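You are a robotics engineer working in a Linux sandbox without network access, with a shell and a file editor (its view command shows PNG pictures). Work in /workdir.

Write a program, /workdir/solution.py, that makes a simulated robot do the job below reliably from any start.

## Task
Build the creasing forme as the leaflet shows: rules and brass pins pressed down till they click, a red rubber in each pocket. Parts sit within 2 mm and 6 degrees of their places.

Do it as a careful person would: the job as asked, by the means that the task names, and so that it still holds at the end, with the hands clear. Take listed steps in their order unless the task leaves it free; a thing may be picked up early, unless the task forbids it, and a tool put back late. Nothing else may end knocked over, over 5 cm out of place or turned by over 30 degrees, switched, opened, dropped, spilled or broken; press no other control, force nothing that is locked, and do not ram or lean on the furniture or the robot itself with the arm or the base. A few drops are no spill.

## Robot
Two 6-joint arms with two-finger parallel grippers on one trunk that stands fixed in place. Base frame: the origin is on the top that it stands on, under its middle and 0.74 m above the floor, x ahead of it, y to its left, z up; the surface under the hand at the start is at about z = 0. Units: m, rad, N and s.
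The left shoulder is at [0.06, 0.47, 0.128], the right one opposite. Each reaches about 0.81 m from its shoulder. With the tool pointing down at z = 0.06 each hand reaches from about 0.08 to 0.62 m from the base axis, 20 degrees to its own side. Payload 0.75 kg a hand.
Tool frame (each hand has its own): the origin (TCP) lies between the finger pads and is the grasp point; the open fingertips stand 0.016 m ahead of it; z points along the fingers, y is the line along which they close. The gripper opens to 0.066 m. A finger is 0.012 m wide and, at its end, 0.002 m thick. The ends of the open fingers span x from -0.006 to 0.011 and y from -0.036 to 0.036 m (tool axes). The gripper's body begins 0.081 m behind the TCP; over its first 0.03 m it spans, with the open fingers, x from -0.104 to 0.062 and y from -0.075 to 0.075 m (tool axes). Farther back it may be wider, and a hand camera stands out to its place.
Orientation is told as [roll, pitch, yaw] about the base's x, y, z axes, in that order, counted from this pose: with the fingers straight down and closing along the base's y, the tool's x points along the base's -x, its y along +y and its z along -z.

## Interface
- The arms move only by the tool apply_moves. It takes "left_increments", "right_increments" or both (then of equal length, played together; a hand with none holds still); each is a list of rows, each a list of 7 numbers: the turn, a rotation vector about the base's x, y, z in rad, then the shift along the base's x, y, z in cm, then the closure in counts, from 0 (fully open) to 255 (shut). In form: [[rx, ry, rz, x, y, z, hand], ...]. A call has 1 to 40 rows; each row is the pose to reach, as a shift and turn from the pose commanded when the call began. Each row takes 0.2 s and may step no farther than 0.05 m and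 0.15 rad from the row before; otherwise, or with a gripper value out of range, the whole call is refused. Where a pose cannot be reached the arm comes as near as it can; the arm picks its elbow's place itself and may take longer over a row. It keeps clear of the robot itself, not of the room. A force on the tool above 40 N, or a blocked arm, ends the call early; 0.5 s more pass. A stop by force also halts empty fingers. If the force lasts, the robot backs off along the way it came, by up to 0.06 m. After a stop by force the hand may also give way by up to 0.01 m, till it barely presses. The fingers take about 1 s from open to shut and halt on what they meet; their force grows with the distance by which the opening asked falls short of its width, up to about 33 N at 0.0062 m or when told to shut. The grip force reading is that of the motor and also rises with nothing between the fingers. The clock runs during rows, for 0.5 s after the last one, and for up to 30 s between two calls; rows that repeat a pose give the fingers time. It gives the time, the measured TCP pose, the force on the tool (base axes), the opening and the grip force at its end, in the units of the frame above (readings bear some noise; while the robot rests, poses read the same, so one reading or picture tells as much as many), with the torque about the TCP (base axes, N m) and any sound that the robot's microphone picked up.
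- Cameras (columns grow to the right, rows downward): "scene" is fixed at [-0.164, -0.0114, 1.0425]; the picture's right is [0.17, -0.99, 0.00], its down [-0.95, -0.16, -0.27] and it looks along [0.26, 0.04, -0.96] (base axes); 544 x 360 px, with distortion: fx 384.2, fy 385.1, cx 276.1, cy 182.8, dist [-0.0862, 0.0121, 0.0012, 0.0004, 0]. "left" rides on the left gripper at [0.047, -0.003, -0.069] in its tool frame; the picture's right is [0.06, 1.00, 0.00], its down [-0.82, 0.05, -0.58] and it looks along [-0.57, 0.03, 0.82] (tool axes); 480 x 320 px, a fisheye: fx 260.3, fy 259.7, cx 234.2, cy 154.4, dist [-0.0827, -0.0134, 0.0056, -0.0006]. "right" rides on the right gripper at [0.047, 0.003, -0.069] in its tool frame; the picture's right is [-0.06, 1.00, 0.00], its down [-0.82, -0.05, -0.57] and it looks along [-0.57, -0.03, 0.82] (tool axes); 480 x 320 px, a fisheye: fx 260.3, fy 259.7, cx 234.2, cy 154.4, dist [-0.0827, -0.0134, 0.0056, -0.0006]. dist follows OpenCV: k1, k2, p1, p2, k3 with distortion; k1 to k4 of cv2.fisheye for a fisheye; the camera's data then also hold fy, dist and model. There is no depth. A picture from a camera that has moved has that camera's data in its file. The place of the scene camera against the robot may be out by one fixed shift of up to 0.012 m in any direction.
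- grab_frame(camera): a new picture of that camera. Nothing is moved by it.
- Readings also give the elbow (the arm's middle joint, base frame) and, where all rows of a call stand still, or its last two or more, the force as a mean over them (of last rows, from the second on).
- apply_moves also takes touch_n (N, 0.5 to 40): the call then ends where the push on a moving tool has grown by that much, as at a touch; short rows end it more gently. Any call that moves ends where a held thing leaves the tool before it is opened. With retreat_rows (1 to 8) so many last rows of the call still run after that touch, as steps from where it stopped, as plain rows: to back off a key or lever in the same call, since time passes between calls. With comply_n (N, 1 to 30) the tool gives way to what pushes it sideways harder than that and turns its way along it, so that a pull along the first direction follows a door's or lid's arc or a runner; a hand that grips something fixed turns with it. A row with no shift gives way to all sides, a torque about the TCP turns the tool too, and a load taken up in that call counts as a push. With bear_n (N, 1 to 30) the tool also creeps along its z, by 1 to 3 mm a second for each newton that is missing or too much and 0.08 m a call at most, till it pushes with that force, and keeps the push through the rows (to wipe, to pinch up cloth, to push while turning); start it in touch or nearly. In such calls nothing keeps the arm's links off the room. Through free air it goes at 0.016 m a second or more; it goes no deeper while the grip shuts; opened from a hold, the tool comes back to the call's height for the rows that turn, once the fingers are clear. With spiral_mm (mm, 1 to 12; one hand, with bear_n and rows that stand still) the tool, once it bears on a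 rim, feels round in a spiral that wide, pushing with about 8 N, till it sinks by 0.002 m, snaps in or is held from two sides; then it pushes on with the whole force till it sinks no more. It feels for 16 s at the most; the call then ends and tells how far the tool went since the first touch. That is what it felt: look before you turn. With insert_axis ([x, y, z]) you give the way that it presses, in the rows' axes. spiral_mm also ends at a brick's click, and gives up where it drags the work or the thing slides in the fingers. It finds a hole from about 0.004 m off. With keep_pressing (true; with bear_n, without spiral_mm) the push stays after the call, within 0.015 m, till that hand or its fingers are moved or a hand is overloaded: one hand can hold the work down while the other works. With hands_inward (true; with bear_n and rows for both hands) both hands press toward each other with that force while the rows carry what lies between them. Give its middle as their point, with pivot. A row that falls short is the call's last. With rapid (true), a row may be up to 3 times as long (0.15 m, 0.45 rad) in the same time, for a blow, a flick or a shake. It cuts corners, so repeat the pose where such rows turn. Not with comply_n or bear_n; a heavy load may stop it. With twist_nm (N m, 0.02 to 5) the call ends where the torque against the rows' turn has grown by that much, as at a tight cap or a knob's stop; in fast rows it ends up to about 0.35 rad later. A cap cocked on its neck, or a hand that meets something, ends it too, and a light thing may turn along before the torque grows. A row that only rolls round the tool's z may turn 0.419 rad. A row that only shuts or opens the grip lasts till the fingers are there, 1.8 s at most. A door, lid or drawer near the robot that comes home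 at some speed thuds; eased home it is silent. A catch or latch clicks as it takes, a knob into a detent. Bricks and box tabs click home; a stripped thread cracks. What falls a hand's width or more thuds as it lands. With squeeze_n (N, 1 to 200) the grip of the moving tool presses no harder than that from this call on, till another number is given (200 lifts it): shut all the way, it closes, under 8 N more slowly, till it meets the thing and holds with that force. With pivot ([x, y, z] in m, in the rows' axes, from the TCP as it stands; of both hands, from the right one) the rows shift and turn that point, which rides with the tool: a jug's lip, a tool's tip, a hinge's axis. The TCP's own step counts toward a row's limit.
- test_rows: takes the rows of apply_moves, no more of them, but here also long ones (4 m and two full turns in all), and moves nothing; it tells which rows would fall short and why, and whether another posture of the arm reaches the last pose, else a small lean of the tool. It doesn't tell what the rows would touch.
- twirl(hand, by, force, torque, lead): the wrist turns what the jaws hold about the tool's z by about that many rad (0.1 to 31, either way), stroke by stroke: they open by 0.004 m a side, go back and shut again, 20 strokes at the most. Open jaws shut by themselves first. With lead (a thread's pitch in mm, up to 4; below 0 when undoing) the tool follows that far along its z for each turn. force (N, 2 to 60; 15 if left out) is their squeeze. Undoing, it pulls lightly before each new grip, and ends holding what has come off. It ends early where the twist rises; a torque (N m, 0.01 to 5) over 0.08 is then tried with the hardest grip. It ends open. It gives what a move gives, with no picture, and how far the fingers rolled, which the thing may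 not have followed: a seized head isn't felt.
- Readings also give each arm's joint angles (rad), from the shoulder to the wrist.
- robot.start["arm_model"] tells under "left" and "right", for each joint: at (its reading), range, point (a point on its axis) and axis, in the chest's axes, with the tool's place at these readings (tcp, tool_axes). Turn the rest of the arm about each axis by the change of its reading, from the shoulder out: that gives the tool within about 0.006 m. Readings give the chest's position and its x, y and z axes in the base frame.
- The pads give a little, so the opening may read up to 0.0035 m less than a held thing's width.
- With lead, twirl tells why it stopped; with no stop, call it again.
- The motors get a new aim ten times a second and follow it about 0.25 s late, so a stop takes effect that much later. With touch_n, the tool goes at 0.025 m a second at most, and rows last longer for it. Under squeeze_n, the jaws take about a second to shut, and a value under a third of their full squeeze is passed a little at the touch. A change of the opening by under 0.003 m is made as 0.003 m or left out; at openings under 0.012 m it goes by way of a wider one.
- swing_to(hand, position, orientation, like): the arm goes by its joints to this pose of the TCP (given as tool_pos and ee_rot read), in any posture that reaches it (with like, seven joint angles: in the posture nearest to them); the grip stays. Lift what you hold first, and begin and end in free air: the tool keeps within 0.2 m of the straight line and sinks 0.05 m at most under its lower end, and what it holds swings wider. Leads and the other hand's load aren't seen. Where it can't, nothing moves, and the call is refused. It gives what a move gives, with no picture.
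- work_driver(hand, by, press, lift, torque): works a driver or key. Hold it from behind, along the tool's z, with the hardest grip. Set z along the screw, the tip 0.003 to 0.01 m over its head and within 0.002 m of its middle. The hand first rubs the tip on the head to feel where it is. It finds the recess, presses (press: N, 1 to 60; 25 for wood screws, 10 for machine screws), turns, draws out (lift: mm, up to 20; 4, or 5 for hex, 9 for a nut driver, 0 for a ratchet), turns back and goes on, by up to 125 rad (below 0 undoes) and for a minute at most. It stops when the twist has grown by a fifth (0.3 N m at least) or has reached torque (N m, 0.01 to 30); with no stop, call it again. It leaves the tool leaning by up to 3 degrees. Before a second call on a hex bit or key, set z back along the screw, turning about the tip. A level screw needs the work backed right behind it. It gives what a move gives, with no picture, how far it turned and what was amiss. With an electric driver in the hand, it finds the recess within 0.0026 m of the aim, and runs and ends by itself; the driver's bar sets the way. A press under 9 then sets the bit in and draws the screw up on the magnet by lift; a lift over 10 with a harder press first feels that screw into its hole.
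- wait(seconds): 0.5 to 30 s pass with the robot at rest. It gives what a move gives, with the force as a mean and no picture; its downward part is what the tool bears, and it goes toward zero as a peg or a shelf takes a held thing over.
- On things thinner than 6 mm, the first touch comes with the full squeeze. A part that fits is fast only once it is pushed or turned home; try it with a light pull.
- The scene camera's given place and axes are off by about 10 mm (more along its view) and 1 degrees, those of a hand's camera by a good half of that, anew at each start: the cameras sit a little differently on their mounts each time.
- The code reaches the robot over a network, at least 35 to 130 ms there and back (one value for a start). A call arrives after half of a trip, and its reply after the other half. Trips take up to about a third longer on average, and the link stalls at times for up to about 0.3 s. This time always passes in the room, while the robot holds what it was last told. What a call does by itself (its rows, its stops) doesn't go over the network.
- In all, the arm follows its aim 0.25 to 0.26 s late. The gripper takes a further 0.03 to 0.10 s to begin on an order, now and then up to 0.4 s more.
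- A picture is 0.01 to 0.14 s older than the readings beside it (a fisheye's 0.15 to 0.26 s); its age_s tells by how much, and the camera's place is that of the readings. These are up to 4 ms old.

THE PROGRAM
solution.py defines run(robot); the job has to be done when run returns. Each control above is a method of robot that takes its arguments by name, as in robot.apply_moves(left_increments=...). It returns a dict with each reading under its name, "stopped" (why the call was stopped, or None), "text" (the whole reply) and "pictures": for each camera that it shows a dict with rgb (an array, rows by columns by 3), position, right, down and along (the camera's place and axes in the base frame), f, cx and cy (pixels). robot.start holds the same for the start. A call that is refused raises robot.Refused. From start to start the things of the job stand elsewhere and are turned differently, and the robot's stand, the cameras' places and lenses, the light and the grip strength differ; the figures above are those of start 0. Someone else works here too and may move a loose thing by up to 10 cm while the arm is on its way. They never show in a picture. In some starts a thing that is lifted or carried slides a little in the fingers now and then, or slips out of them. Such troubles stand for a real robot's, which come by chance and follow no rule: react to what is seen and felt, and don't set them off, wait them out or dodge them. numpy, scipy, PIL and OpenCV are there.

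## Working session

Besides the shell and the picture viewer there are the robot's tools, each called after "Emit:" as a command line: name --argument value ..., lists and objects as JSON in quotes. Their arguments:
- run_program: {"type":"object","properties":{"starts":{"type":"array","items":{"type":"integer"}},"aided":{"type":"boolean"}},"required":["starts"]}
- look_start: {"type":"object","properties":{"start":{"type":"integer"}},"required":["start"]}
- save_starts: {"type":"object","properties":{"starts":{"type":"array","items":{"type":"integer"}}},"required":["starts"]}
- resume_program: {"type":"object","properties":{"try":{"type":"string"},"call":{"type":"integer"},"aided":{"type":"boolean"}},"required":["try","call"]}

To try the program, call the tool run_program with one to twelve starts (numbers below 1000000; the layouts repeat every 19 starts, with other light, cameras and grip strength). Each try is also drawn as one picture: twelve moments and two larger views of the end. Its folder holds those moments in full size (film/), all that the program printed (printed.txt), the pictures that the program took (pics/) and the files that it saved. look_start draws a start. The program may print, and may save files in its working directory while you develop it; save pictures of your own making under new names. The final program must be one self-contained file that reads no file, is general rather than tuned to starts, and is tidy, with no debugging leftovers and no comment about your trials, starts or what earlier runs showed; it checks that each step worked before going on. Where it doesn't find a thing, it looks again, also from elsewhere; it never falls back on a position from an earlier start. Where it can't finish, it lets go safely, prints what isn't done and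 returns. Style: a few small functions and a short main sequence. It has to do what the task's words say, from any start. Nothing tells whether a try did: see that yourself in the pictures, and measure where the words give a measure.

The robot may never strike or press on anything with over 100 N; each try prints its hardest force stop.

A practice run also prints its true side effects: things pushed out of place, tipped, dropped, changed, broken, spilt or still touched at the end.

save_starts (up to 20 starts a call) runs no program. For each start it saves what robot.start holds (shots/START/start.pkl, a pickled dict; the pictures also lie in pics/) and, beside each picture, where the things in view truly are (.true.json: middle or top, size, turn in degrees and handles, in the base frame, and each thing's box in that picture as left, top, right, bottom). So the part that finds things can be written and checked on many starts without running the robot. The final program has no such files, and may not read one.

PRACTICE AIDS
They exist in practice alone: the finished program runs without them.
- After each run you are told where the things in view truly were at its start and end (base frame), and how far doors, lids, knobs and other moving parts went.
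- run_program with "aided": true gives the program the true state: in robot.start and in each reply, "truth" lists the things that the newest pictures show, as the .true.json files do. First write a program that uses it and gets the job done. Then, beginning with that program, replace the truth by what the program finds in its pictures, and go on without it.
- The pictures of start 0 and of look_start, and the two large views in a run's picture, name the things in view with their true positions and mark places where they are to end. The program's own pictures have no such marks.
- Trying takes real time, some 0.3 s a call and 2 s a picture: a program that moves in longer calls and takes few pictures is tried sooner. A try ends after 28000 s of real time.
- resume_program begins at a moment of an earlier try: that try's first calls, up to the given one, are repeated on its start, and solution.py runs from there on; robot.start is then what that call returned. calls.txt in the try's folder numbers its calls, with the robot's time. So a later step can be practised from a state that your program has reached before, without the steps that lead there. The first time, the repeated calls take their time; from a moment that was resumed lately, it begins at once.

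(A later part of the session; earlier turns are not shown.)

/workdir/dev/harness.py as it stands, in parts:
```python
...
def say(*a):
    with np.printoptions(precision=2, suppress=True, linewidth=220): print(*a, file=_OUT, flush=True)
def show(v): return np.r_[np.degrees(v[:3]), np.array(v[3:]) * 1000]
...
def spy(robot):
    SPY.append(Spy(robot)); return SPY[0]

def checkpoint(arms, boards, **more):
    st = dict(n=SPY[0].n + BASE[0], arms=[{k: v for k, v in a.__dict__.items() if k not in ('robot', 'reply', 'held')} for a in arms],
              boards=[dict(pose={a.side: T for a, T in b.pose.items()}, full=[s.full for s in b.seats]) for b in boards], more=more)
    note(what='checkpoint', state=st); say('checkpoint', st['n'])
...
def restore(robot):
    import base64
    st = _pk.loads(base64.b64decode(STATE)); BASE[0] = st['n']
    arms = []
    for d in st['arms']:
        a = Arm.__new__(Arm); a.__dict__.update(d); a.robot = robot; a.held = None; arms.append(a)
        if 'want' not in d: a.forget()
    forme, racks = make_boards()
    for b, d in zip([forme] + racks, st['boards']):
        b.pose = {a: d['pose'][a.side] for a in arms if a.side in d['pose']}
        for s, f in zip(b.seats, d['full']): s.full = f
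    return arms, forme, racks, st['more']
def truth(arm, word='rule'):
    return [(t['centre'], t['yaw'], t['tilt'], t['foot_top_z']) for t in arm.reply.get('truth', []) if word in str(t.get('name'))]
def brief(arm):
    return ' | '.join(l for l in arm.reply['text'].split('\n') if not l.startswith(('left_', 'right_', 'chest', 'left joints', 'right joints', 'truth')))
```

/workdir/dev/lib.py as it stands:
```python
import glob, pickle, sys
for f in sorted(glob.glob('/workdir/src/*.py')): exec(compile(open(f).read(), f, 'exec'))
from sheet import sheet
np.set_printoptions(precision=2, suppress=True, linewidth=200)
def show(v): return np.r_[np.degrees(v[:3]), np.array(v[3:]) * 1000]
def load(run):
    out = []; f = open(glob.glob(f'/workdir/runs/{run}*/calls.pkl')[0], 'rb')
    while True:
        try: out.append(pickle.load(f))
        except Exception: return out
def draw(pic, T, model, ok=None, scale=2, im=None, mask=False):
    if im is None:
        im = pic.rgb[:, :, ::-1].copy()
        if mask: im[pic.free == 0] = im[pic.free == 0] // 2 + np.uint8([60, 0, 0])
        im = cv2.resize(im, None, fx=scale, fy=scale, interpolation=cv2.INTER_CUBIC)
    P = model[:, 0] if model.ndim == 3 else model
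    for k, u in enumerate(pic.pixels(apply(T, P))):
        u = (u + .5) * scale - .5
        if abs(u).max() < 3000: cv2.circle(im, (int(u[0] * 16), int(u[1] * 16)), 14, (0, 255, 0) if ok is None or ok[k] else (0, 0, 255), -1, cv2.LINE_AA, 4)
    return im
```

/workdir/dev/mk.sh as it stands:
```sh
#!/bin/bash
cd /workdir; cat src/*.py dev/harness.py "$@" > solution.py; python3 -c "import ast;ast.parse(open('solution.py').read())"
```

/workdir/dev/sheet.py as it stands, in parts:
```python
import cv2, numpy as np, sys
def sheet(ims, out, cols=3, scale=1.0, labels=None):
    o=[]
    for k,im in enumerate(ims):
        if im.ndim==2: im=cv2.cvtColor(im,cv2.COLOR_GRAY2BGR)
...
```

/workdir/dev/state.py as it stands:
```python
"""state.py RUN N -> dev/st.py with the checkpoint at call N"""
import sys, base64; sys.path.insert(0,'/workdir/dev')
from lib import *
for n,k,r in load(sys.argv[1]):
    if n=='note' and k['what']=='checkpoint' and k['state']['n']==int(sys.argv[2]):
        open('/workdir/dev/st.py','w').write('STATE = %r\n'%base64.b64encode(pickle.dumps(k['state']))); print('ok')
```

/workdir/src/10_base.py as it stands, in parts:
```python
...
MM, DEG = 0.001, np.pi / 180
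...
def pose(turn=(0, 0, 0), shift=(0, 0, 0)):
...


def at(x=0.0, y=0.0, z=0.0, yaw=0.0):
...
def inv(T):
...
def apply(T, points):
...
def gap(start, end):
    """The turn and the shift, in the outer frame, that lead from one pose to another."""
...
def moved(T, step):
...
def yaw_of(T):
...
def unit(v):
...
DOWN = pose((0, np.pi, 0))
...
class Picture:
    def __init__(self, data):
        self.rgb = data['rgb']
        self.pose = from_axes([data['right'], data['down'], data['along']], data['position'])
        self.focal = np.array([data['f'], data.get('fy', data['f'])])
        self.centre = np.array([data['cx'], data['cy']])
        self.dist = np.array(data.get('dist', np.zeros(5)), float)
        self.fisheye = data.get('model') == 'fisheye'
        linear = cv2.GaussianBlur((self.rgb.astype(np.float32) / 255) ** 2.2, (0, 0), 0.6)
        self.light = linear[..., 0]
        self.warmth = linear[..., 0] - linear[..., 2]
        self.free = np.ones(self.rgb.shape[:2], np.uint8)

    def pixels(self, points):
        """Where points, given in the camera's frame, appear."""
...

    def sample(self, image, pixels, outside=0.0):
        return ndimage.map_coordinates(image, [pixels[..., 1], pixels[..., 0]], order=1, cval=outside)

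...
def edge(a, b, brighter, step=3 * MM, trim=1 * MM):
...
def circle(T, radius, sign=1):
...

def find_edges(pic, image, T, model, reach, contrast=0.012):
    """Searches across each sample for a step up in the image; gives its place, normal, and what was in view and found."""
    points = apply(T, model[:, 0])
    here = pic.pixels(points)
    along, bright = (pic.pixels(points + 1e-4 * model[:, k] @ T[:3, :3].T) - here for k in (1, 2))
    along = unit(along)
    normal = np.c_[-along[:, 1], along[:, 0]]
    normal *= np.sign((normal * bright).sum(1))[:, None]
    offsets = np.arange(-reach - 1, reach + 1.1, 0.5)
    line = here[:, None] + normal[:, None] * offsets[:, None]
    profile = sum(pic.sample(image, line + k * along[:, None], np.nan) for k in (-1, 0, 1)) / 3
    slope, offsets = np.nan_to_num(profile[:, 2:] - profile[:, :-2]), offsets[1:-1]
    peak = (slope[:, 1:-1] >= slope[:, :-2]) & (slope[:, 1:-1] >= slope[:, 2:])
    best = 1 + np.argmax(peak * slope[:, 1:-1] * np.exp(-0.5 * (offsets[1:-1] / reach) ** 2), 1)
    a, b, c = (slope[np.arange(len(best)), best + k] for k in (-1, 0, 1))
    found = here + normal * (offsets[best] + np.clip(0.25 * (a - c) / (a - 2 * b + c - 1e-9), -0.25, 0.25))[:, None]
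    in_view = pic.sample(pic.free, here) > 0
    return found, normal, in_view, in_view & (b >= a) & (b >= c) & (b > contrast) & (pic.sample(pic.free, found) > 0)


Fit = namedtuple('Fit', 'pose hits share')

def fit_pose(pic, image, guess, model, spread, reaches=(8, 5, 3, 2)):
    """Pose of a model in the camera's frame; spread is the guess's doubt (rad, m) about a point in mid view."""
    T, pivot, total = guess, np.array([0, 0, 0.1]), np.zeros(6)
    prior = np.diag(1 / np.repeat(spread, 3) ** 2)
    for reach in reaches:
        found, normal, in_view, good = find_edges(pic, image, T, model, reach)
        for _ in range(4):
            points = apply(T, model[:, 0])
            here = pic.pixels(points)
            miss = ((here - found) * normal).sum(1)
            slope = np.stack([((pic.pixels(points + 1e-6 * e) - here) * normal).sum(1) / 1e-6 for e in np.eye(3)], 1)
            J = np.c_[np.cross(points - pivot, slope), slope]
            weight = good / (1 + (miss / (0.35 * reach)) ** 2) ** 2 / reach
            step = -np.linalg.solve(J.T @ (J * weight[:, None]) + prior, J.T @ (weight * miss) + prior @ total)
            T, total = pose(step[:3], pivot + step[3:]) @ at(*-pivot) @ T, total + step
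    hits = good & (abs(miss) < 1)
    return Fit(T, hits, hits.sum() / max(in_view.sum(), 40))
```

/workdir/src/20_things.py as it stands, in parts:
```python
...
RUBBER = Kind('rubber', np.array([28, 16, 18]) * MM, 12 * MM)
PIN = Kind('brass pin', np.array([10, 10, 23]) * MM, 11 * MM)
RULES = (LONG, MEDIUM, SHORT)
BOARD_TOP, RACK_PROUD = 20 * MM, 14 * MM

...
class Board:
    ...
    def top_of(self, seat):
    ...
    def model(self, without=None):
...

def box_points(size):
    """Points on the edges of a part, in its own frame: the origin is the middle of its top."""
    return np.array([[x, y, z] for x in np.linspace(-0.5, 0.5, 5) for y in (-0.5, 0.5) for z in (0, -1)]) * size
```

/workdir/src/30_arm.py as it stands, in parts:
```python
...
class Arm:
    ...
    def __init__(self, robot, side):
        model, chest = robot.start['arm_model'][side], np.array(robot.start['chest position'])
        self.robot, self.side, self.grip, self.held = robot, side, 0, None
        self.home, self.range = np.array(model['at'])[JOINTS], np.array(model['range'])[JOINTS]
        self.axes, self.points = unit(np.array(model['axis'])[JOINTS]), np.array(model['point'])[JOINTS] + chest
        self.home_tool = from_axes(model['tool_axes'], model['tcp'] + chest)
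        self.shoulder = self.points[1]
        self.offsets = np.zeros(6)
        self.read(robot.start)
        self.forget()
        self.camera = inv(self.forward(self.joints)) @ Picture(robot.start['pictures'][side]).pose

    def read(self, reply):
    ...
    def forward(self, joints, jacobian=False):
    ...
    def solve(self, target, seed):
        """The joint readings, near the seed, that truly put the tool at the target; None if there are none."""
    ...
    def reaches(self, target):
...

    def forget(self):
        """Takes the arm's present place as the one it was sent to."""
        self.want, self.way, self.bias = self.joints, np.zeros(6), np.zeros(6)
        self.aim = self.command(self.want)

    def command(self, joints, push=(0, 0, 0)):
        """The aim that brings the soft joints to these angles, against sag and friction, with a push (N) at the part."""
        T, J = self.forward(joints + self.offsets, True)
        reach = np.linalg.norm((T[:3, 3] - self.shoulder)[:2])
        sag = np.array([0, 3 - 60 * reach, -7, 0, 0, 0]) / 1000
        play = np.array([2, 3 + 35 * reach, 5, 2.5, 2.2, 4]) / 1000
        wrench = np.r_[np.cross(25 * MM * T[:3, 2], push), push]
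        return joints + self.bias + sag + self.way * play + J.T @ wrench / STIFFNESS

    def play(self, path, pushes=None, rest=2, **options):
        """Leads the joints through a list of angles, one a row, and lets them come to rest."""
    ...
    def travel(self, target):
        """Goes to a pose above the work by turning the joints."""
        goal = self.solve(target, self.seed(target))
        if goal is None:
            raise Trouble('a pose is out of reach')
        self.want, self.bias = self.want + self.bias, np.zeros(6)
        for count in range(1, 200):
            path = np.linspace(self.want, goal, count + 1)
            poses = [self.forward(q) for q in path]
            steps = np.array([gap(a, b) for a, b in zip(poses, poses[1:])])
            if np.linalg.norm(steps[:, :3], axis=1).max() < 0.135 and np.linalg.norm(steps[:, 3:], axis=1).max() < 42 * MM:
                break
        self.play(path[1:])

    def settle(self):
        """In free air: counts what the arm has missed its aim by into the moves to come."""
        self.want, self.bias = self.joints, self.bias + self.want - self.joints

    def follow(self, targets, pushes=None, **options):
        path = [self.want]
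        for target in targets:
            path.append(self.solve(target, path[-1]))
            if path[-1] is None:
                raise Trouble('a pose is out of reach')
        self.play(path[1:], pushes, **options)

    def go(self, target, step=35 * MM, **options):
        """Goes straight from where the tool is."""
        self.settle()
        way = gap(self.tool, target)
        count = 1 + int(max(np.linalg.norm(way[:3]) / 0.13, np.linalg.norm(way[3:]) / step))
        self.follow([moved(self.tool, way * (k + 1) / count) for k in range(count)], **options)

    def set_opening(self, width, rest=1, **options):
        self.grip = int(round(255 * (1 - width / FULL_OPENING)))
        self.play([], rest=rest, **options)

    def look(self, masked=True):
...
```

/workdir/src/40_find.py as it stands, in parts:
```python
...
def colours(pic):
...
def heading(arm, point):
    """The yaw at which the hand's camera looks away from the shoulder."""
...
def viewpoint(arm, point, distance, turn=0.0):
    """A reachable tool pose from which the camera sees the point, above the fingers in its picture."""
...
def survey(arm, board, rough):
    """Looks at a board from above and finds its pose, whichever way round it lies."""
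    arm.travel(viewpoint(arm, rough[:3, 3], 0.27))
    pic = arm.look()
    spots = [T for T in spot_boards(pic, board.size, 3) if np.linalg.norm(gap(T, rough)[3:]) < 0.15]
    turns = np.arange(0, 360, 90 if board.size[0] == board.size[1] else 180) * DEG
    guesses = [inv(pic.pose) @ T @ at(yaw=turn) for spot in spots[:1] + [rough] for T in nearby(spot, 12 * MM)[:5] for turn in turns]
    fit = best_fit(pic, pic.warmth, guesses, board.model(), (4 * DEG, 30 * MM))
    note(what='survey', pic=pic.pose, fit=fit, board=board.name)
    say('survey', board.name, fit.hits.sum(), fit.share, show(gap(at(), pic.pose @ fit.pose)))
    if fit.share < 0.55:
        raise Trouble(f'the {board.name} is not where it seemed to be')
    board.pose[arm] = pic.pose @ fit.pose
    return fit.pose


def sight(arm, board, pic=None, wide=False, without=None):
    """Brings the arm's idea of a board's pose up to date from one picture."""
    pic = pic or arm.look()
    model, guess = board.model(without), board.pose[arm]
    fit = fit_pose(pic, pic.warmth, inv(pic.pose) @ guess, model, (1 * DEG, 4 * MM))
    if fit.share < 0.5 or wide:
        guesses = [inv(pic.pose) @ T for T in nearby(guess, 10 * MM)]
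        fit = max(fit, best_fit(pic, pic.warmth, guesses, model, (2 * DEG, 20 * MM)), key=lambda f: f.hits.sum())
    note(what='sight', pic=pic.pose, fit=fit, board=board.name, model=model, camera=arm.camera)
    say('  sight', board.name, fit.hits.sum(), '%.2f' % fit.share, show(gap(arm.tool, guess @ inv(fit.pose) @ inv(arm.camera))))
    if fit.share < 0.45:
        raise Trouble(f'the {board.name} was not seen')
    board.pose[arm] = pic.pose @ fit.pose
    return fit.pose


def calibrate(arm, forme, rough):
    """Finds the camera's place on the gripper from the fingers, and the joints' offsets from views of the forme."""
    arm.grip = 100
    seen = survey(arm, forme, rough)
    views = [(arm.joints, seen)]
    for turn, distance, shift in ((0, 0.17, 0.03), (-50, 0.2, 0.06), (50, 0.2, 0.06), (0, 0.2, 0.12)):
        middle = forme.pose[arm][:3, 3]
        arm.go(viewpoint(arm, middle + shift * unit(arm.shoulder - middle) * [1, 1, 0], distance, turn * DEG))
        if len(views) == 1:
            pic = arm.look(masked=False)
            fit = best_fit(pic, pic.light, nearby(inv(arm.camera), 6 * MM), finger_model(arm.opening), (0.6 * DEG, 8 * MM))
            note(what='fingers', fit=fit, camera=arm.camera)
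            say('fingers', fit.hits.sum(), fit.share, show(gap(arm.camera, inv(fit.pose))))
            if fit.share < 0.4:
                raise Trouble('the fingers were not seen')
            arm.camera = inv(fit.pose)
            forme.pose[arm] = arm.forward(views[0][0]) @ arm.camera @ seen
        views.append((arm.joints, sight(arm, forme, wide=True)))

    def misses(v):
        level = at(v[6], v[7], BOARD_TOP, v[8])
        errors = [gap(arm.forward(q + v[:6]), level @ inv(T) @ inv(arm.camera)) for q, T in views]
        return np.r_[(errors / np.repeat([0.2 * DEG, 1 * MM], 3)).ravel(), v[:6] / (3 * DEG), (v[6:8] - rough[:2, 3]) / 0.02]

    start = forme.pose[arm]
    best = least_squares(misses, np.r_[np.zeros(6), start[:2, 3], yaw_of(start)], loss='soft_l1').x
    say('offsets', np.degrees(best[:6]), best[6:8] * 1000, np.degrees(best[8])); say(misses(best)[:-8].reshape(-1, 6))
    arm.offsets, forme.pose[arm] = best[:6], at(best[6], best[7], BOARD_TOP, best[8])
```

```bash
cd /workdir; cat runs/011_start0/out.txt | grep -v sight | cut -c1-260
```

```text
1.0 -1.0
hover turn [ 3.19  3.3  -0.45] corner [-2.42 -1.11  3.56] [-5.  13.6 -0.8] ([0.174, 0.051, 0.035], -90.0, 4, [0.021, 0.048]) clock: 65.4
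hover turn [2.94 2.77 0.36] corner [-0.93 -1.08  2.29] [ 1.1 -2.   4.3] ([0.175, 0.051, 0.033], -89.0, 4, [0.02, 0.046]) clock: 66.6
down turn [ 2.73  2.97 -0.06] corner [-2.22 -0.35 -0.74] [ 0.8 -1.9  6.9] ([0.174, 0.05, 0.03], -90.0, 4, [0.017, 0.044]) clock: 67.9
side1 turn [2.92 3.11 0.34] corner [-1.94  0.65 -2.66] [-4.5 13.9 -0.9] ([0.174, 0.049, 0.028], -89.0, 4, [0.015, 0.042]) clock: 69.1
side2 turn [2.91 3.11 0.25] corner [-1.96  0.8  -2.65] [-1.7  8.4  1.2] ([0.174, 0.049, 0.028], -89.0, 4, [0.015, 0.042]) clock: 70.3
along1 turn [ 3.17  2.88 -0.3 ] corner [-0.35  0.49 -3.32] [-7.4 12.7  0.7] ([0.176, 0.049, 0.028], -90.0, 4, [0.015, 0.041]) clock: 71.7
along2 turn [ 3.23  3.05 -0.47] corner [-0.36  0.57 -3.33] [-8.1  6.   3.4] ([0.176, 0.049, 0.028], -90.0, 4, [0.015, 0.041]) clock: 73.2
level turn [ 0.38  0.08 -0.13] corner [-0.16  0.27 -8.31] [  3.2 -16.4  -3.2] ([0.175, 0.05, 0.021], -90.0, 1, [0.008, 0.033]) clock: 75.0
checkpoint 65
press2 turn [ 0.06 -0.05 -0.03] corner [ -0.39   0.21 -10.58] [-1.   3.4  2.6] ([0.175, 0.05, 0.018], -90.0, 1, [0.006, 0.031]) clock: 76.4
press5 turn [ 0.12 -0.01 -0.13] corner [ -0.4    0.28 -10.88] [-4.7  9.2  2.9] ([0.175, 0.05, 0.018], -90.0, 1, [0.006, 0.03]) clock: 77.8
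press10 turn [ 0.14  0.04 -0.17] corner [ -0.42   0.25 -11.11] [ 1.  -8.8 13. ] ([0.175, 0.05, 0.018], -90.0, 1, [0.005, 0.03]) clock: 79.1
press15 turn [-0.07  0.02 -0.16] corner [ -0.4    0.27 -11.11] [  5.  -19.2   7.2] ([0.175, 0.05, 0.018], -90.0, 1, [0.005, 0.03]) clock: 80.5
press20 turn [-0.24  0.09 -0.12] corner [ -0.42   0.26 -11.16] [  6.5 -20.6  12.2] ([0.175, 0.05, 0.018], -90.0, 1, [0.005, 0.03]) clock: 81.7
press25 turn [-0.27  0.08  0.19] corner [ -0.42   0.   -11.17] [  6.1 -15.3  14.9] ([0.175, 0.05, 0.018], -90.0, 1, [0.005, 0.03]) clock: 83.0
```

```bash
cd /workdir && python3 - <<'E'
import sys; sys.path.insert(0,'/workdir/dev')
from lib import *
L=load('011')
for n,k,r in L:
    if n=='apply_moves':
        print(r['clock'],[k for k in r if not k.startswith(('left_','right_','chest'))], r['left_mean force'], r['left_joint angles'], r['left_grasp_force'])
ims=[Picture(list(r['pictures'].values())[0]).rgb[:,120:360,::-1] for n,k,r in L if n=='grab_frame']
sheet([ims[i][:260] for i in (1,2,4,6,7,13)],'v/a.png',3,2)
E
```

```text
65.4 ['stopped', 'text', 'clock', "left joints allow a turn about the tool's z of", 'truth', 'pictures'] [-4.85, 13.05, -0.58] [1.244, 0.421, 0.0, 1.578, 0.11, 1.248, 1.29] 33.0
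66.6 ['stopped', 'text', 'clock', "left joints allow a turn about the tool's z of", 'truth', 'pictures'] [0.78, -1.1, 4.4] [1.246, 0.421, 0.0, 1.583, 0.101, 1.236, 1.307] 32.6
67.9 ['stopped', 'text', 'clock', "left joints allow a turn about the tool's z of", 'truth', 'pictures'] [0.64, -1.9, 6.39] [1.246, 0.424, 0.0, 1.588, 0.108, 1.225, 1.299] 32.8
69.1 ['stopped', 'text', 'clock', "left joints allow a turn about the tool's z of", 'truth', 'pictures'] [-4.21, 13.39, 0.1] [1.246, 0.433, 0.0, 1.581, 0.108, 1.227, 1.304] 33.4
70.3 ['stopped', 'text', 'clock', "left joints allow a turn about the tool's z of", 'truth', 'pictures'] [-2.09, 8.83, 1.57] [1.246, 0.433, 0.0, 1.581, 0.108, 1.227, 1.304] 32.7
71.7 ['stopped', 'text', 'clock', "left joints allow a turn about the tool's z of", 'truth', 'pictures'] [-8.03, 12.09, 0.72] [1.244, 0.436, 0.0, 1.58, 0.103, 1.229, 1.295] 33.0
73.2 ['stopped', 'text', 'clock', "left joints allow a turn about the tool's z of", 'truth', 'pictures'] [-9.34, 10.04, 2.05] [1.243, 0.438, 0.0, 1.576, 0.105, 1.232, 1.29] 33.3
75.0 ['stopped', 'text', 'clock', "left joints allow a turn about the tool's z of", 'truth', 'pictures'] [2.91, -16.06, -2.44] [1.262, 0.403, 0.0, 1.656, 0.068, 1.124, 1.33] 32.5
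76.4 ['stopped', 'text', 'clock', "left joints allow a turn about the tool's z of", 'truth', 'pictures'] [0.07, -0.17, 3.43] [1.262, 0.403, 0.0, 1.665, 0.066, 1.108, 1.332] 33.0
77.8 ['stopped', 'text', 'clock', "left joints allow a turn about the tool's z of", 'truth', 'pictures'] [-4.24, 8.48, 2.84] [1.262, 0.405, 0.0, 1.665, 0.066, 1.11, 1.33] 32.8
79.1 ['stopped', 'text', 'clock', "left joints allow a turn about the tool's z of", 'truth', 'pictures'] [0.62, -5.46, 11.02] [1.26, 0.405, 0.0, 1.665, 0.068, 1.11, 1.328] 32.6
80.5 ['stopped', 'text', 'clock', "left joints allow a turn about the tool's z of", 'truth', 'pictures'] [5.68, -19.87, 7.98] [1.26, 0.403, 0.0, 1.669, 0.07, 1.105, 1.326] 32.3
81.7 ['stopped', 'text', 'clock', "left joints allow a turn about the tool's z of", 'truth', 'pictures'] [6.65, -19.62, 12.55] [1.26, 0.401, 0.0, 1.672, 0.072, 1.101, 1.326] 32.9
83.0 ['stopped', 'text', 'clock', "left joints allow a turn about the tool's z of", 'truth', 'pictures'] [6.07, -14.82, 14.63] [1.26, 0.401, 0.0, 1.672, 0.07, 1.1, 1.332] 33.0
```

View /workdir/v/a.png

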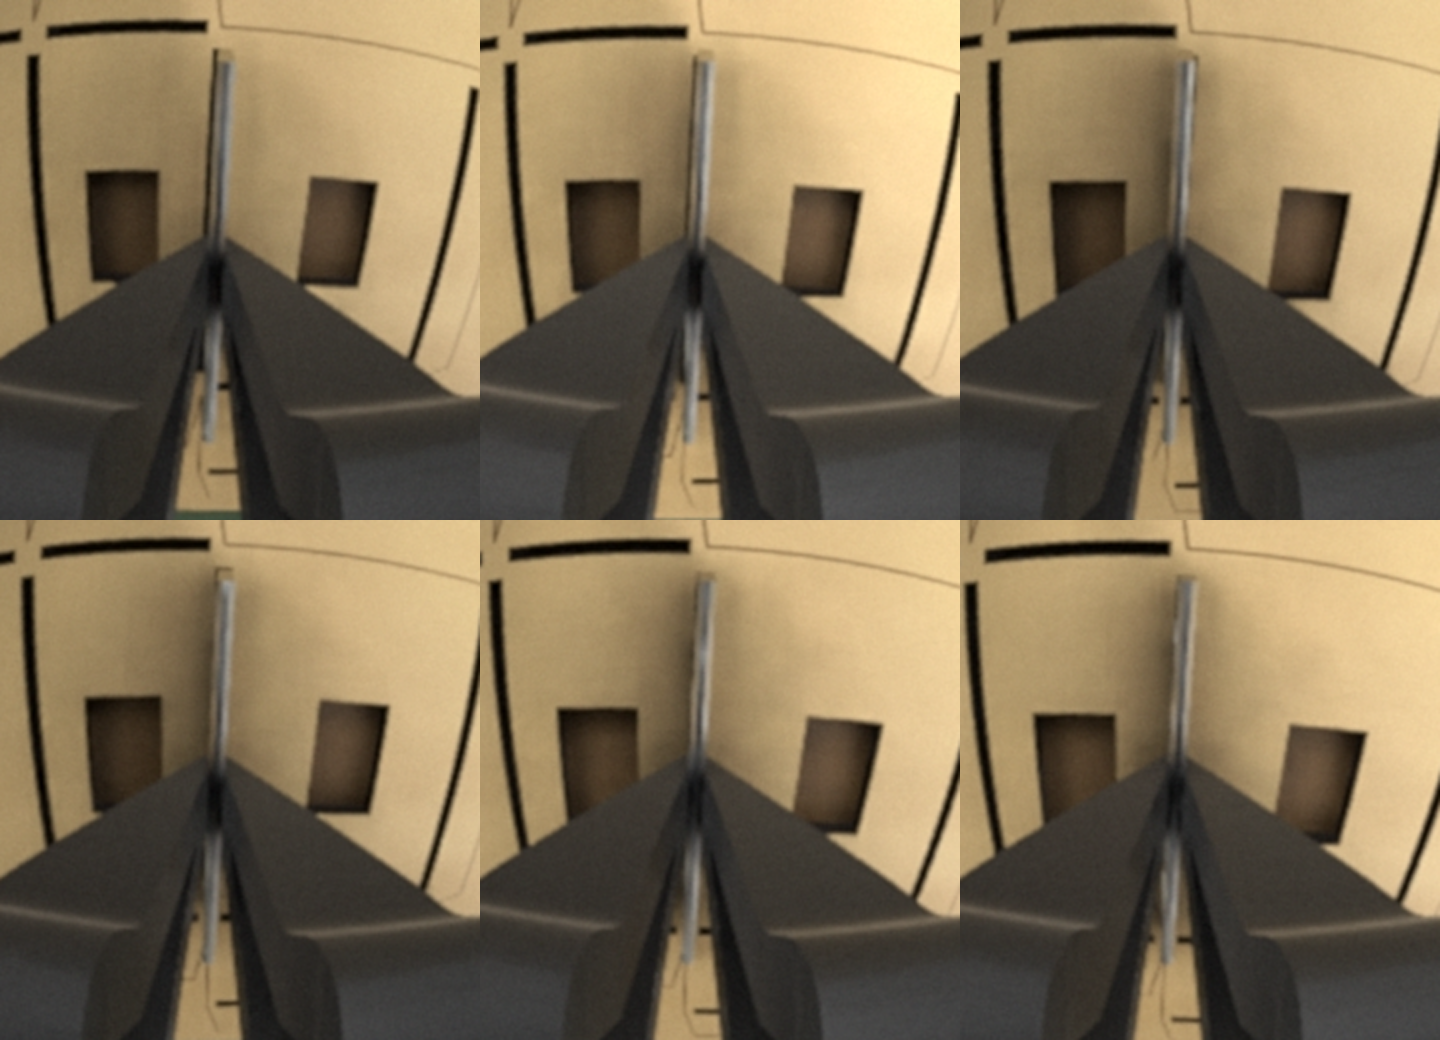

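```bash
cd /workdir && python3 dev/state.py 011 65
cat > dev/e8.py <<'E'
def run(robot):
    robot = spy(robot)
    arms, forme, racks, more = restore(robot)
    a = arms[0]; held = more['held']; seat = forme.seats[2]
    def state(msg):
        sight(a, forme)
        P = inv(forme.pose[a] @ seat.pose) @ a.tool @ held
        say(msg, 'foot', show(gap(at(), P @ at(z=-23 * MM))), a.reply.get('left_mean force'), truth(a, 'long')[0], brief(a))
    T = forme.pose[a] @ seat.pose @ at(z=12 * MM) @ inv(held)
    for f in (15, 25, 32, 40, 48, 0):
        try: a.follow([T], [(0, 0, -f)])
        except Trouble: pass
        state(f)
    a.read(robot.apply_moves(left_increments=[[0, 0, 0, 0, 0, 0, 255]] * 15, bear_n=25)); state('bear'); say(a.reply['text'])
    a.forget()
    a.set_opening(12 * MM, 2); state('open')
    a.go(at(z=40 * MM) @ a.tool, step=15 * MM); state('up')
E
dev/mk.sh dev/st.py dev/e8.py
```

```text
ok
```

Emit:
resume_program --try "011_start0" --call 65 --aided true

```text
start 0: the program ran to its end; ended at 90 s after 18 calls; force stops 3, the hardest at 53 N; side effects: none; picture: runs/012_start0/film.png
truly, at the start (base frame, m): ejection rubber middle [0.04, -0.094, 0.009], turned -118.0 degrees; ejection rubber middle [0.039, -0.155, 0.009], turned -115.0 degrees; ejection rubber middle [-0.01, -0.278, 0.009], turned -51.0 degrees; ejection rubber middle [-0.005, -0.334, 0.009], turned -84.0 degrees; long creasing rule middle [0.297, 0.363, 0.022], turned -99.0 degrees; long creasing rule middle [0.292, 0.327, 0.022], turned -99.0 degrees; long creasing rule middle [0.286, 0.291, 0.022], turned -99.0 degrees; long creasing rule middle [0.281, 0.256, 0.022], turned -99.0 degrees; medium creasing rule middle [0.209, -0.238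, 0.022], turned -108.0 degrees; medium creasing rule middle [0.243, -0.25, 0.022], turned -108.0 degrees; medium creasing rule middle [0.277, -0.261, 0.022], turned -108.0 degrees; medium creasing rule middle [0.312, -0.272, 0.022], turned -108.0 degrees; short creasing rule middle [0.186, -0.309, 0.022], turned -108.0 degrees; short creasing rule middle [0.22, -0.32, 0.022], turned -108.0 degrees; short creasing rule middle [0.254, -0.331, 0.022], turned -108.0 degrees; short creasing rule middle [0.289, -0.342, 0.022], turned -108.0 degrees
truly, at the end (base frame, m): ejection rubber middle [0.04, -0.094, 0.009], turned -118.0 degrees; ejection rubber middle [0.039, -0.155, 0.009], turned -115.0 degrees; ejection rubber middle [-0.01, -0.278, 0.009], turned -51.0 degrees; ejection rubber middle [-0.005, -0.334, 0.009], turned -84.0 degrees; long creasing rule middle [0.175, 0.05, 0.017], turned -90.0 degrees; long creasing rule middle [0.292, 0.327, 0.022], turned -99.0 degrees; long creasing rule middle [0.286, 0.291, 0.022], turned -99.0 degrees; long creasing rule middle [0.281, 0.256, 0.022], turned -99.0 degrees; medium creasing rule middle [0.209, -0.238, 0.022], turned -108.0 degrees; medium creasing rule middle [0.243, -0.25, 0.022], turned -108.0 degrees; medium creasing rule middle [0.277, -0.261, 0.022], turned -108.0 degrees; medium creasing rule middle [0.312, -0.272, 0.022], turned -108.0 degrees; short creasing rule middle [0.186, -0.309, 0.022], turned -108.0 degrees; short creasing rule middle [0.22, -0.32, 0.022], turned -108.0 degrees; short creasing rule middle [0.254, -0.331, 0.022], turned -108.0 degrees; short creasing rule middle [0.289, -0.342, 0.022], turned -108.0 degrees
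```

```bash
cd /workdir; cat runs/012_start0/out.txt | grep -v -e sight -e ^right -e ^chest | cut -c1-360
```

```text
15 foot [  0.14   0.04  -0.11  -0.2   -0.39 -12.32] [3.3, -9.69, 23.11] ([0.175, 0.05, 0.017], -90.0, 0, [0.005, 0.029]) clock: 76.4 | heard: snap
25 foot [ -0.15  -0.02   0.06  -0.35  -0.45 -14.46] [4.88, -14.64, 29.5] ([0.175, 0.05, 0.017], -90.0, 0, [0.005, 0.029]) clock: 77.8
STOPPED stopped in row 3 (left hand): the force on the tool passed its limit at 44 N (the readings are from after the stop); the commanded pose is now the measured one
32 foot [ -0.19   0.01  -0.01  -0.34  -0.49 -14.46] [6.02, -15.57, 38.35] ([0.175, 0.05, 0.017], -90.0, 0, [0.005, 0.029]) clock: 78.8 | stops so far: 1, the hardest at 44 N | stopped in row 3 (left hand): the force on the tool passed its limit at 44 N (the readings are from after the stop); the commanded pose is now the measured one
STOPPED stopped in row 3 (left hand): the force on the tool passed its limit at 40 N (the readings are from after the stop); the commanded pose is now the measured one
40 foot [ -0.21  -0.     0.02  -0.34  -0.49 -14.46] None ([0.175, 0.05, 0.017], -90.0, 0, [0.005, 0.028]) clock: 80.0 | stops so far: 2, the hardest at 44 N | stopped in row 3 (left hand): the force on the tool passed its limit at 40 N (the readings are from after the stop); the commanded pose is now the measured one
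STOPPED stopped in row 3 (left hand): the force on the tool passed its limit at 53 N (the readings are from after the stop); the commanded pose is now the measured one
48 foot [ -0.39  -0.07  -0.06  -0.31  -0.57 -14.44] None ([0.175, 0.05, 0.017], -90.0, 0, [0.005, 0.028]) clock: 81.3 | stops so far: 3, the hardest at 53 N | stopped in row 3 (left hand): the force on the tool passed its limit at 53 N (the readings are from after the stop); the commanded pose is now the measured one
0 foot [ -0.07  -0.09  -0.09  -0.13  -0.26 -11.78] [-0.13, 0.79, -7.25] ([0.175, 0.05, 0.02], -90.0, 0, [0.008, 0.031]) clock: 82.7 | heard: pop | stops so far: 3, the hardest at 53 N
bear foot [ -1.43  -0.6   -0.28  -0.14  -1.23 -14.33] [-0.59, 8.39, 22.6] ([0.175, 0.05, 0.017], -90.0, 0, [0.005, 0.029]) clock: 86.3 | stops so far: 3, the hardest at 53 N
clock: 86.3
left_tool_pos: [0.1793, 0.0577, 0.0337]
left_ee_rot: [-0.005, 0.056, 0.099]
left_ft_force: [-1.0, 12.0, 29.8]
left_mean force: [-0.59, 8.39, 22.6]
left_torque: [0.83, 0.46, -0.11]
left_opening: 0.0016
left_grasp_force: 32.7
left_joint angles: [1.262, 0.394, 0.0, 1.696, 0.066, 1.059, 1.328]
left_elbow: [0.1119, 0.308, 0.3821]
left joints allow a turn about the tool's z of: [4.363, -1.571]
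stops so far: 3, the hardest at 53 N
open foot [ -2.84  -0.76  -0.22  -0.07  -6.96 -13.96] [-1.68, 10.58, 23.35] ([0.175, 0.05, 0.017], -90.0, 2, [0.005, 0.029]) clock: 87.7 | stops so far: 3, the hardest at 53 N
up foot [-0.4  -0.44 -0.23 -1.19 -1.84  4.04] [-0.34, -1.16, -8.13] ([0.175, 0.05, 0.017], -90.0, 0, [0.005, 0.028]) clock: 89.5 | heard: snap | stops so far: 3, the hardest at 53 N
```

```bash
cd /workdir && python3 - <<'E'
s=open('src/10_base.py').read()
a=s.index("def fit_pose(")
s=s[:a]+'''def fit_pose(pic, image, guess, model, doubt, reaches=(8, 5, 3, 2), centre=None):
    """Pose of a model in the camera's frame. The guess is in doubt by these turns and shifts in the frame centre."""
    T, total = guess, np.zeros(6)
    centre = at(z=0.1) if centre is None else centre
    prior = np.diag(1 / np.array(doubt) ** 2)
    for reach in reaches:
        found, normal, in_view, good = find_edges(pic, image, T, model, reach)
        for _ in range(4):
            points = apply(T, model[:, 0])
            here = pic.pixels(points)
            miss = ((here - found) * normal).sum(1)
            slope = np.stack([((pic.pixels(points + 1e-6 * e) - here) * normal).sum(1) / 1e-6 for e in centre[:3, :3].T], 1)
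            J = np.c_[np.cross(apply(inv(centre), points), slope), slope]
            weight = good / (1 + (miss / (0.35 * reach)) ** 2) ** 2 / reach
            step = -np.linalg.solve(J.T @ (J * weight[:, None]) + prior, J.T @ (weight * miss) + prior @ total)
            T, total = centre @ pose(step[:3], step[3:]) @ inv(centre) @ T, total + step
    hits = good & (abs(miss) < 1)
    return Fit(T, hits, hits.sum() / max(in_view.sum(), 40))


def doubt_of(turn, shift):
    return np.r_[np.broadcast_to(turn, 3) * DEG, np.broadcast_to(shift, 3) * MM]
'''
s=s.replace('''def find_edges(''','''def outline(corners, T):
    """The outline of a bright convex body with these corners, at the pose T in the camera's frame."""
    seen = apply(T, corners)
    hull = corners[cv2.convexHull(np.float32(seen[:, :2] / seen[:, 2:]), returnPoints=False)[:, 0]]
    eye, parts = inv(T)[:3, 3], []
    for a, b in zip(hull, np.roll(hull, -1, 0)):
        across = unit(np.cross(b - a, a - eye))
        parts.append(edge(a, b, across * np.sign(across @ (corners.mean(0) - a)), 1 * MM, 0.1 * np.linalg.norm(b - a)))
    return np.vstack(parts)


def find_edges(''')
s=s.replace("""        self.warmth = linear[..., 0] - linear[..., 2]
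""","""        self.warmth, self.redness, self.brass = (linear @ np.float32(mix) for mix in ([1, 0, -1], [1, -1.6, 0], [1, 0, -3.5]))
""")
s=s.replace('''    def sample(self''','''    def ground(self, pixel, height):
        """The point at this height that a pixel shows."""
        ray = np.r_[(pixel - self.centre) / self.focal, 1]
        for _ in range(30):
            ray[:2] += (pixel - self.pixels(ray)) / self.focal
        ray = self.pose[:3, :3] @ ray
        return self.pose[:3, 3] + ray * (height - self.pose[2, 3]) / min(ray[2], -1e-3)

    def sample(self''')
open('src/10_base.py','w').write(s)

s=open('src/20_things.py').read()
s=s.replace("BOARD_TOP, RACK_PROUD = 20 * MM","BOARD_TOP, RACK_PROUD = 18 * MM")
a=s.index("def box_points")
s=s[:a]+'''def corners_of(kind):
    """The corners of a part in its own frame, whose origin is the middle of its top."""
    angles = np.arange(24) * np.pi / 12
    rim = np.c_[np.cos(angles), np.sin(angles)] if kind is PIN else [[1, 1], [1, -1], [-1, -1], [-1, 1]]
    return np.array([[x / 2, y / 2, z] for x, y in rim for z in (0, -1)]) * kind.size
'''
open('src/20_things.py','w').write(s)

s=open('src/30_arm.py').read()
s=s.replace('''        self.forget()
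        self.camera''','''        self.way = np.zeros(6)
        self.settle()
        self.camera''')
a=s.index("    def forget(self"); b=s.index("    def command(")
s=s[:a]+'''    def settle(self):
        """In free air: takes the place that the arm has reached as the one it was sent to."""
        self.want, self.aim = self.joints, self.command(self.joints)

'''+s[b:]
s=s.replace("joints + self.bias + sag","joints + sag")
s=s.replace("                self.forget()\n","                self.way = np.zeros(6)\n                self.settle()\n")
s=s.replace("        self.want, self.bias = self.want + self.bias, np.zeros(6)\n","")
a=s.index('''        self.play(path[1:])

    def settle'''); b=s.index("    def follow(")
s=s[:a]+'''        self.play(path[1:])
        self.settle()

'''+s[b:]
a=s.index("    def go(self"); b=s.index("    def set_opening")
s=s[:a]+'''    def go(self, target, step=35 * MM, **options):
        """Goes on a straight line to a pose in free air."""
        start = self.forward(self.want + self.offsets)
        way = gap(start, target)
        count = 1 + int(max(np.linalg.norm(way[:3]) / 0.13, np.linalg.norm(way[3:]) / step))
        self.follow([moved(start, way * (k + 1) / count) for k in range(count)], **options)
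        self.settle()

'''+s[b:]
open('src/30_arm.py','w').write(s)

s=open('src/40_find.py').read()
s=s.replace("(4 * DEG, 30 * MM)","doubt_of(4, 30)").replace("(1 * DEG, 4 * MM)","doubt_of(1, 4)").replace("(2 * DEG, 20 * MM)","doubt_of(2, 20)").replace("(0.6 * DEG, 8 * MM)","doubt_of(0.6, 8)").replace("spread","doubt")
s+='''

def spot_rubbers(pic):
    """Rough places of red things of a rubber's size that stand on the green top."""
    _, green, red = colours(pic)
    count, labels, stats, centres = cv2.connectedComponentsWithStats(np.uint8(red))
    found = []
    for k in range(1, count):
        point = pic.ground(centres[k], RUBBER.size[2] / 2)
        area = stats[k, cv2.CC_STAT_AREA] * (np.linalg.norm(point - pic.pose[:3, 3]) / pic.focal[0]) ** 2
        ring = circle(at(*point[:2]), 35 * MM)[:, 0]
        if 200 < area / MM ** 2 < 1300 and pic.sample(green, pic.pixels(apply(inv(pic.pose), ring))).mean() > 0.3:
            found.append(point)
    return found


def fit_part(pic, image, kind, guess, doubt, reaches=(8, 5, 3, 2)):
    """Pose of a rubber or pin in the camera's frame, from its outline."""
    for reach in (reaches, reaches[-2:]):
        fit = fit_pose(pic, image, guess, outline(corners_of(kind), guess), doubt, reach, guess)
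        guess = fit.pose
    return fit


def fit_rubber(pic, point):
    guesses = [inv(pic.pose) @ at(*point[:2], RUBBER.size[2], yaw) for yaw in np.arange(0, 180, 30) * DEG]
    return max((fit_part(pic, pic.redness, RUBBER, T, doubt_of((0.3, 0.3, 30), (8, 8, 0.5))) for T in guesses), key=lambda fit: fit.share)
'''
open('src/40_find.py','w').write(s)
s=open('dev/harness.py').read()
s=s.replace("if 'want' not in d: a.forget()","if 'want' not in d: a.way = np.zeros(6); a.settle()")
s=s.replace("for t in arm.reply.get('truth', [])","for t in getattr(arm, 'reply', {}).get('truth', [])")
open('dev/harness.py','w').write(s)
E
cat > dev/t2.py <<'E'
import sys,json; sys.path.insert(0,'/workdir/dev')
from lib import *
for s in range(19):
    st=pickle.load(open(f'/workdir/shots/{s}/start.pkl','rb')); pic=Picture(st['pictures']['scene'])
    tr=json.load(open(glob.glob(f'/workdir/shots/{s}/pics/*scene.true.json')[0]))
    tr=tr if isinstance(tr,list) else list(tr.values())[0]
    R=np.array([t.get('centre',t.get('middle')) for t in tr if 'rubber' in t['name']]).reshape(-1,3)
    F=spot_rubbers(pic)
    print(s,len(R),len(F),[int(1000*np.linalg.norm(R-f,axis=1).min()) for f in F],[np.round(f[:2],2).tolist() for f in F if np.linalg.norm(R-f,axis=1).min()>.04])
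E
python3 dev/t2.py
```

```text
Traceback (most recent call last):
  File "/workdir/dev/t2.py", line 7, in <module>
    R=np.array([t.get('centre',t.get('middle')) for t in tr if 'rubber' in t['name']]).reshape(-1,3)
                                                         ^^
TypeError: 'float' object is not iterable
```

```bash
cd /workdir && sed -i "s/tr=tr if isinstance(tr,list) else list(tr.values())\[0\]/tr=[v for v in tr.values() if isinstance(v,list) and v and isinstance(v[0],dict)][0]/" dev/t2.py && python3 dev/t2.py
```

```text
0 4 4 [16, 18, 18, 18] []
1 4 4 [18, 21, 22, 21] []
2 4 4 [26, 23, 25, 22] []
3 4 4 [26, 21, 19, 15] []
4 4 4 [14, 14, 13, 12] []
5 4 3 [24, 25, 25] []
6 4 4 [10, 10, 11, 11] []
7 4 4 [4, 4, 4, 4] []
8 3 2 [8, 14] []
9 4 4 [5, 8, 6, 7] []
10 2 0 [] []
11 4 4 [7, 7, 6, 6] []
12 4 4 [22, 22, 22, 21] []
13 4 4 [10, 8, 10, 10] []
14 4 3 [33, 30, 29] []
15 2 1 [56] [[0.15, -0.36]]
16 4 4 [1, 5, 2, 2] []
17 4 4 [37, 35, 36, 16] []
18 4 4 [14, 16, 14, 15] []
```

```bash
cd /workdir && python3 dev/state.py 009 29
cat > dev/e9.py <<'E'
def servo(a, board, where, **kw):
    a.go(board.pose[a] @ where, **kw)
    sight(a, board)
    say('   err', show(gap(where, inv(board.pose[a]) @ a.tool)), a.force)
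def run(robot):
    robot = spy(robot)
    arms, forme, racks, more = restore(robot)
    a, rack = arms[0], racks[0]
    seat = rack.seats[4]
    a.grip = 160
    grip = at(z=8 * MM) @ DOWN
    top = rack.pose[a] @ rack.top_of(seat)
    grip = at(yaw=heading(a, top[:3, 3]) - yaw_of(top)) @ grip
    a.travel(top @ at(z=45 * MM) @ grip); sight(a, rack)
    for h in (22, 9, 0):
        servo(a, rack, rack.top_of(seat) @ at(z=h * MM) @ grip)
    a.set_opening(0, 3); a.look(); say(a.opening)
    a.go(at(z=14 * MM) @ a.tool, step=4 * MM)
    a.go(at(z=45 * MM) @ a.tool); a.look(); seat.full = False
    seat = forme.seats[-1]
    S = forme.pose[a] @ seat.pose
    grip = at(yaw=heading(a, S[:3, 3]) - yaw_of(S)) @ at(z=8 * MM) @ DOWN
    a.travel(S @ at(z=65 * MM) @ grip); sight(a, forme)
    for h in (20, 8):
        servo(a, forme, seat.pose @ at(z=(23 + h) * MM) @ grip)
    a = arms[1]
    pic = Picture(robot.grab_frame(camera='scene')['pictures']['scene'])
    pts = spot_rubbers(pic); say(pts)
    p = pts[0]
    a.grip = 110
    a.travel(viewpoint(a, p, 0.2)); pic = a.look()
    p = min(spot_rubbers(pic), key=lambda q: np.linalg.norm(q - p))
    fit = fit_rubber(pic, p); R = pic.pose @ fit.pose
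    say('rubber', fit.share, show(gap(at(), R)), truth(a, 'rubber'))
    if np.cos(yaw_of(R) - heading(a, p)) < 0: R = R @ at(yaw=np.pi)
    for h in (45, 20, 8, 0):
        T = at(*R[:3, 3], yaw_of(R)) @ at(z=(7 + h) * MM) @ DOWN
        a.travel(T) if h == 45 else a.go(T)
        pic = a.look(); fit = fit_part(pic, pic.redness, RUBBER, inv(pic.pose) @ R, doubt_of((.3, .3, 3), (3, 3, 1)))
        say(h, fit.share, fit.hits.sum(), show(gap(R, pic.pose @ fit.pose))); R = pic.pose @ fit.pose
    a.set_opening(0, 3, squeeze_n=12); a.look(); say(a.opening, a.reply['right_grasp_force'])
    a.go(at(z=70 * MM) @ a.tool); a.look()
    checkpoint(arms, [forme] + racks)
E
dev/mk.sh dev/st.py dev/e9.py
```

```text
ok
```

Emit:
resume_program --try "009_start0" --call 29 --aided true

```text
start 0: the program ran to its end; ended at 74 s after 34 calls; force stops 0; side effects: forme pin is still touched; picture: runs/013_start0/film.png
truly, at the start (base frame, m): ejection rubber middle [0.04, -0.094, 0.009], turned -118.0 degrees; ejection rubber middle [0.039, -0.155, 0.009], turned -115.0 degrees; ejection rubber middle [-0.01, -0.278, 0.009], turned -51.0 degrees; ejection rubber middle [-0.005, -0.334, 0.009], turned -84.0 degrees; long creasing rule middle [0.297, 0.363, 0.022], turned -99.0 degrees; long creasing rule middle [0.292, 0.327, 0.022], turned -99.0 degrees; long creasing rule middle [0.286, 0.291, 0.022], turned -99.0 degrees; long creasing rule middle [0.281, 0.256, 0.022], turned -99.0 degrees; medium creasing rule middle [0.209, -0.238, 0.022], turned -108.0 degrees; medium creasing rule middle [0.243, -0.25, 0.022], turned -108.0 degrees; medium creasing rule middle [0.277, -0.261, 0.022], turned -108.0 degrees; medium creasing rule middle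 [0.312, -0.272, 0.022], turned -108.0 degrees; short creasing rule middle [0.186, -0.309, 0.022], turned -108.0 degrees; short creasing rule middle [0.22, -0.32, 0.022], turned -108.0 degrees; short creasing rule middle [0.254, -0.331, 0.022], turned -108.0 degrees; short creasing rule middle [0.289, -0.342, 0.022], turned -108.0 degrees
truly, at the end (base frame, m): ejection rubber middle [0.04, -0.094, 0.009], turned -118.0 degrees; ejection rubber middle [0.039, -0.155, 0.009], turned -115.0 degrees; ejection rubber middle [-0.01, -0.278, 0.009], turned -51.0 degrees; ejection rubber middle [-0.005, -0.334, 0.009], turned -84.0 degrees; long creasing rule middle [0.297, 0.363, 0.022], turned -98.0 degrees; long creasing rule middle [0.291, 0.327, 0.022], turned -98.0 degrees; long creasing rule middle [0.286, 0.292, 0.022], turned -98.0 degrees; long creasing rule middle [0.281, 0.256, 0.022], turned -98.0 degrees; medium creasing rule middle [0.209, -0.238, 0.022], turned -108.0 degrees; medium creasing rule middle [0.243, -0.25, 0.022], turned -108.0 degrees; medium creasing rule middle [0.277, -0.261, 0.022], turned -108.0 degrees; medium creasing rule middle [0.312, -0.272, 0.022], turned -108.0 degrees; short creasing rule middle [0.186, -0.309, 0.022], turned -108.0 degrees; short creasing rule middle [0.289, -0.342, 0.022], turned -108.0 degrees; brass lay pin middle [0.084, 0.096, 0.032], turned -152.0 degrees; long rule holder middle [0.267, 0.313, 0.009], turned -98.0 degrees
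```

```bash
cd /workdir; cat runs/013_start0/out.txt | cut -c1-300; tail -5 runs/013_start0/printed.txt; python3 - <<'E'
import sys; sys.path.insert(0,'/workdir/dev')
from lib import *
L=load('013')
ims=[Picture(list(r['pictures'].values())[0]).rgb[:240,120:360,::-1] for n,k,r in L if n=='grab_frame' and k['camera']!='scene']
sheet(ims,'v/a.png',4,1.5)
E
```

```text
  sight rack of long rules 136 0.83 [-0.61  0.01 -0.1  -0.85  0.34 -0.34]
  sight rack of long rules 132 0.86 [-0.06 -0.1  -0.08  0.26 -0.28  0.23]
   err [ 0.43 -0.1   0.36 -0.74  0.58  0.96] [-0.3  2.1  6.8]
  sight rack of long rules 122 0.82 [-0.06  0.04 -0.04 -0.4   0.55 -0.47]
   err [-0.13  0.06 -0.09 -0.61 -0.08 -0.65] [0.5 1.2 6.4]
  sight rack of long rules 114 0.78 [ 0.07 -0.06 -0.    0.17  0.07  0.25]
   err [-0.12  0.06 -0.31  0.33 -0.4   0.02] [-0.3  0.7  6.3]
0.0086
  sight forme 328 1.00 [-0.04  0.13 -0.15 -0.38  0.71  0.04]
  sight forme 292 1.00 [-0.01 -0.01  0.01  0.11  0.16  0.12]
   err [ 0.17 -0.2   0.17  1.34  0.93  1.26] [-0.7 -1.3  5.9]
  sight forme 251 0.98 [0.08 0.08 0.01 0.07 0.01 0.11]
   err [ 0.06  0.16 -0.29  0.29 -0.65 -0.07] [1.1 0.3 5.4]
[array([ 0.03, -0.08,  0.01]), array([ 0.03, -0.14,  0.01]), array([-0.02, -0.26,  0.01]), array([-0.02, -0.32,  0.01])]
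rubber 0.71875 [ -0.04   0.02 -24.69  33.87 -93.24  17.93] [([0.04, -0.094, 0.009], -118.0, 0, [0.0, 0.018]), ([0.039, -0.155, 0.009], -115.0, 0, [0.0, 0.018]), ([-0.01, -0.278, 0.009], -51.0, 0, [0.0, 0.018]), ([-0.005, -0.334, 0.009], -84.0, 0, [0.0, 0.018])]
45 0.65625 63 [-0.07  0.03 -0.44  2.71 -1.83 -0.27]
20 0.7291666666666666 70 [-0.07  0.03 -1.02 -1.3   1.1  -0.13]
8 0.7083333333333334 68 [-0.08  0.04  0.11 -0.24  0.2  -0.18]
0 0.7708333333333334 74 [-0.08  0.03 -0.14  0.48 -0.32 -0.18]
0.0 17.1
checkpoint 63
```

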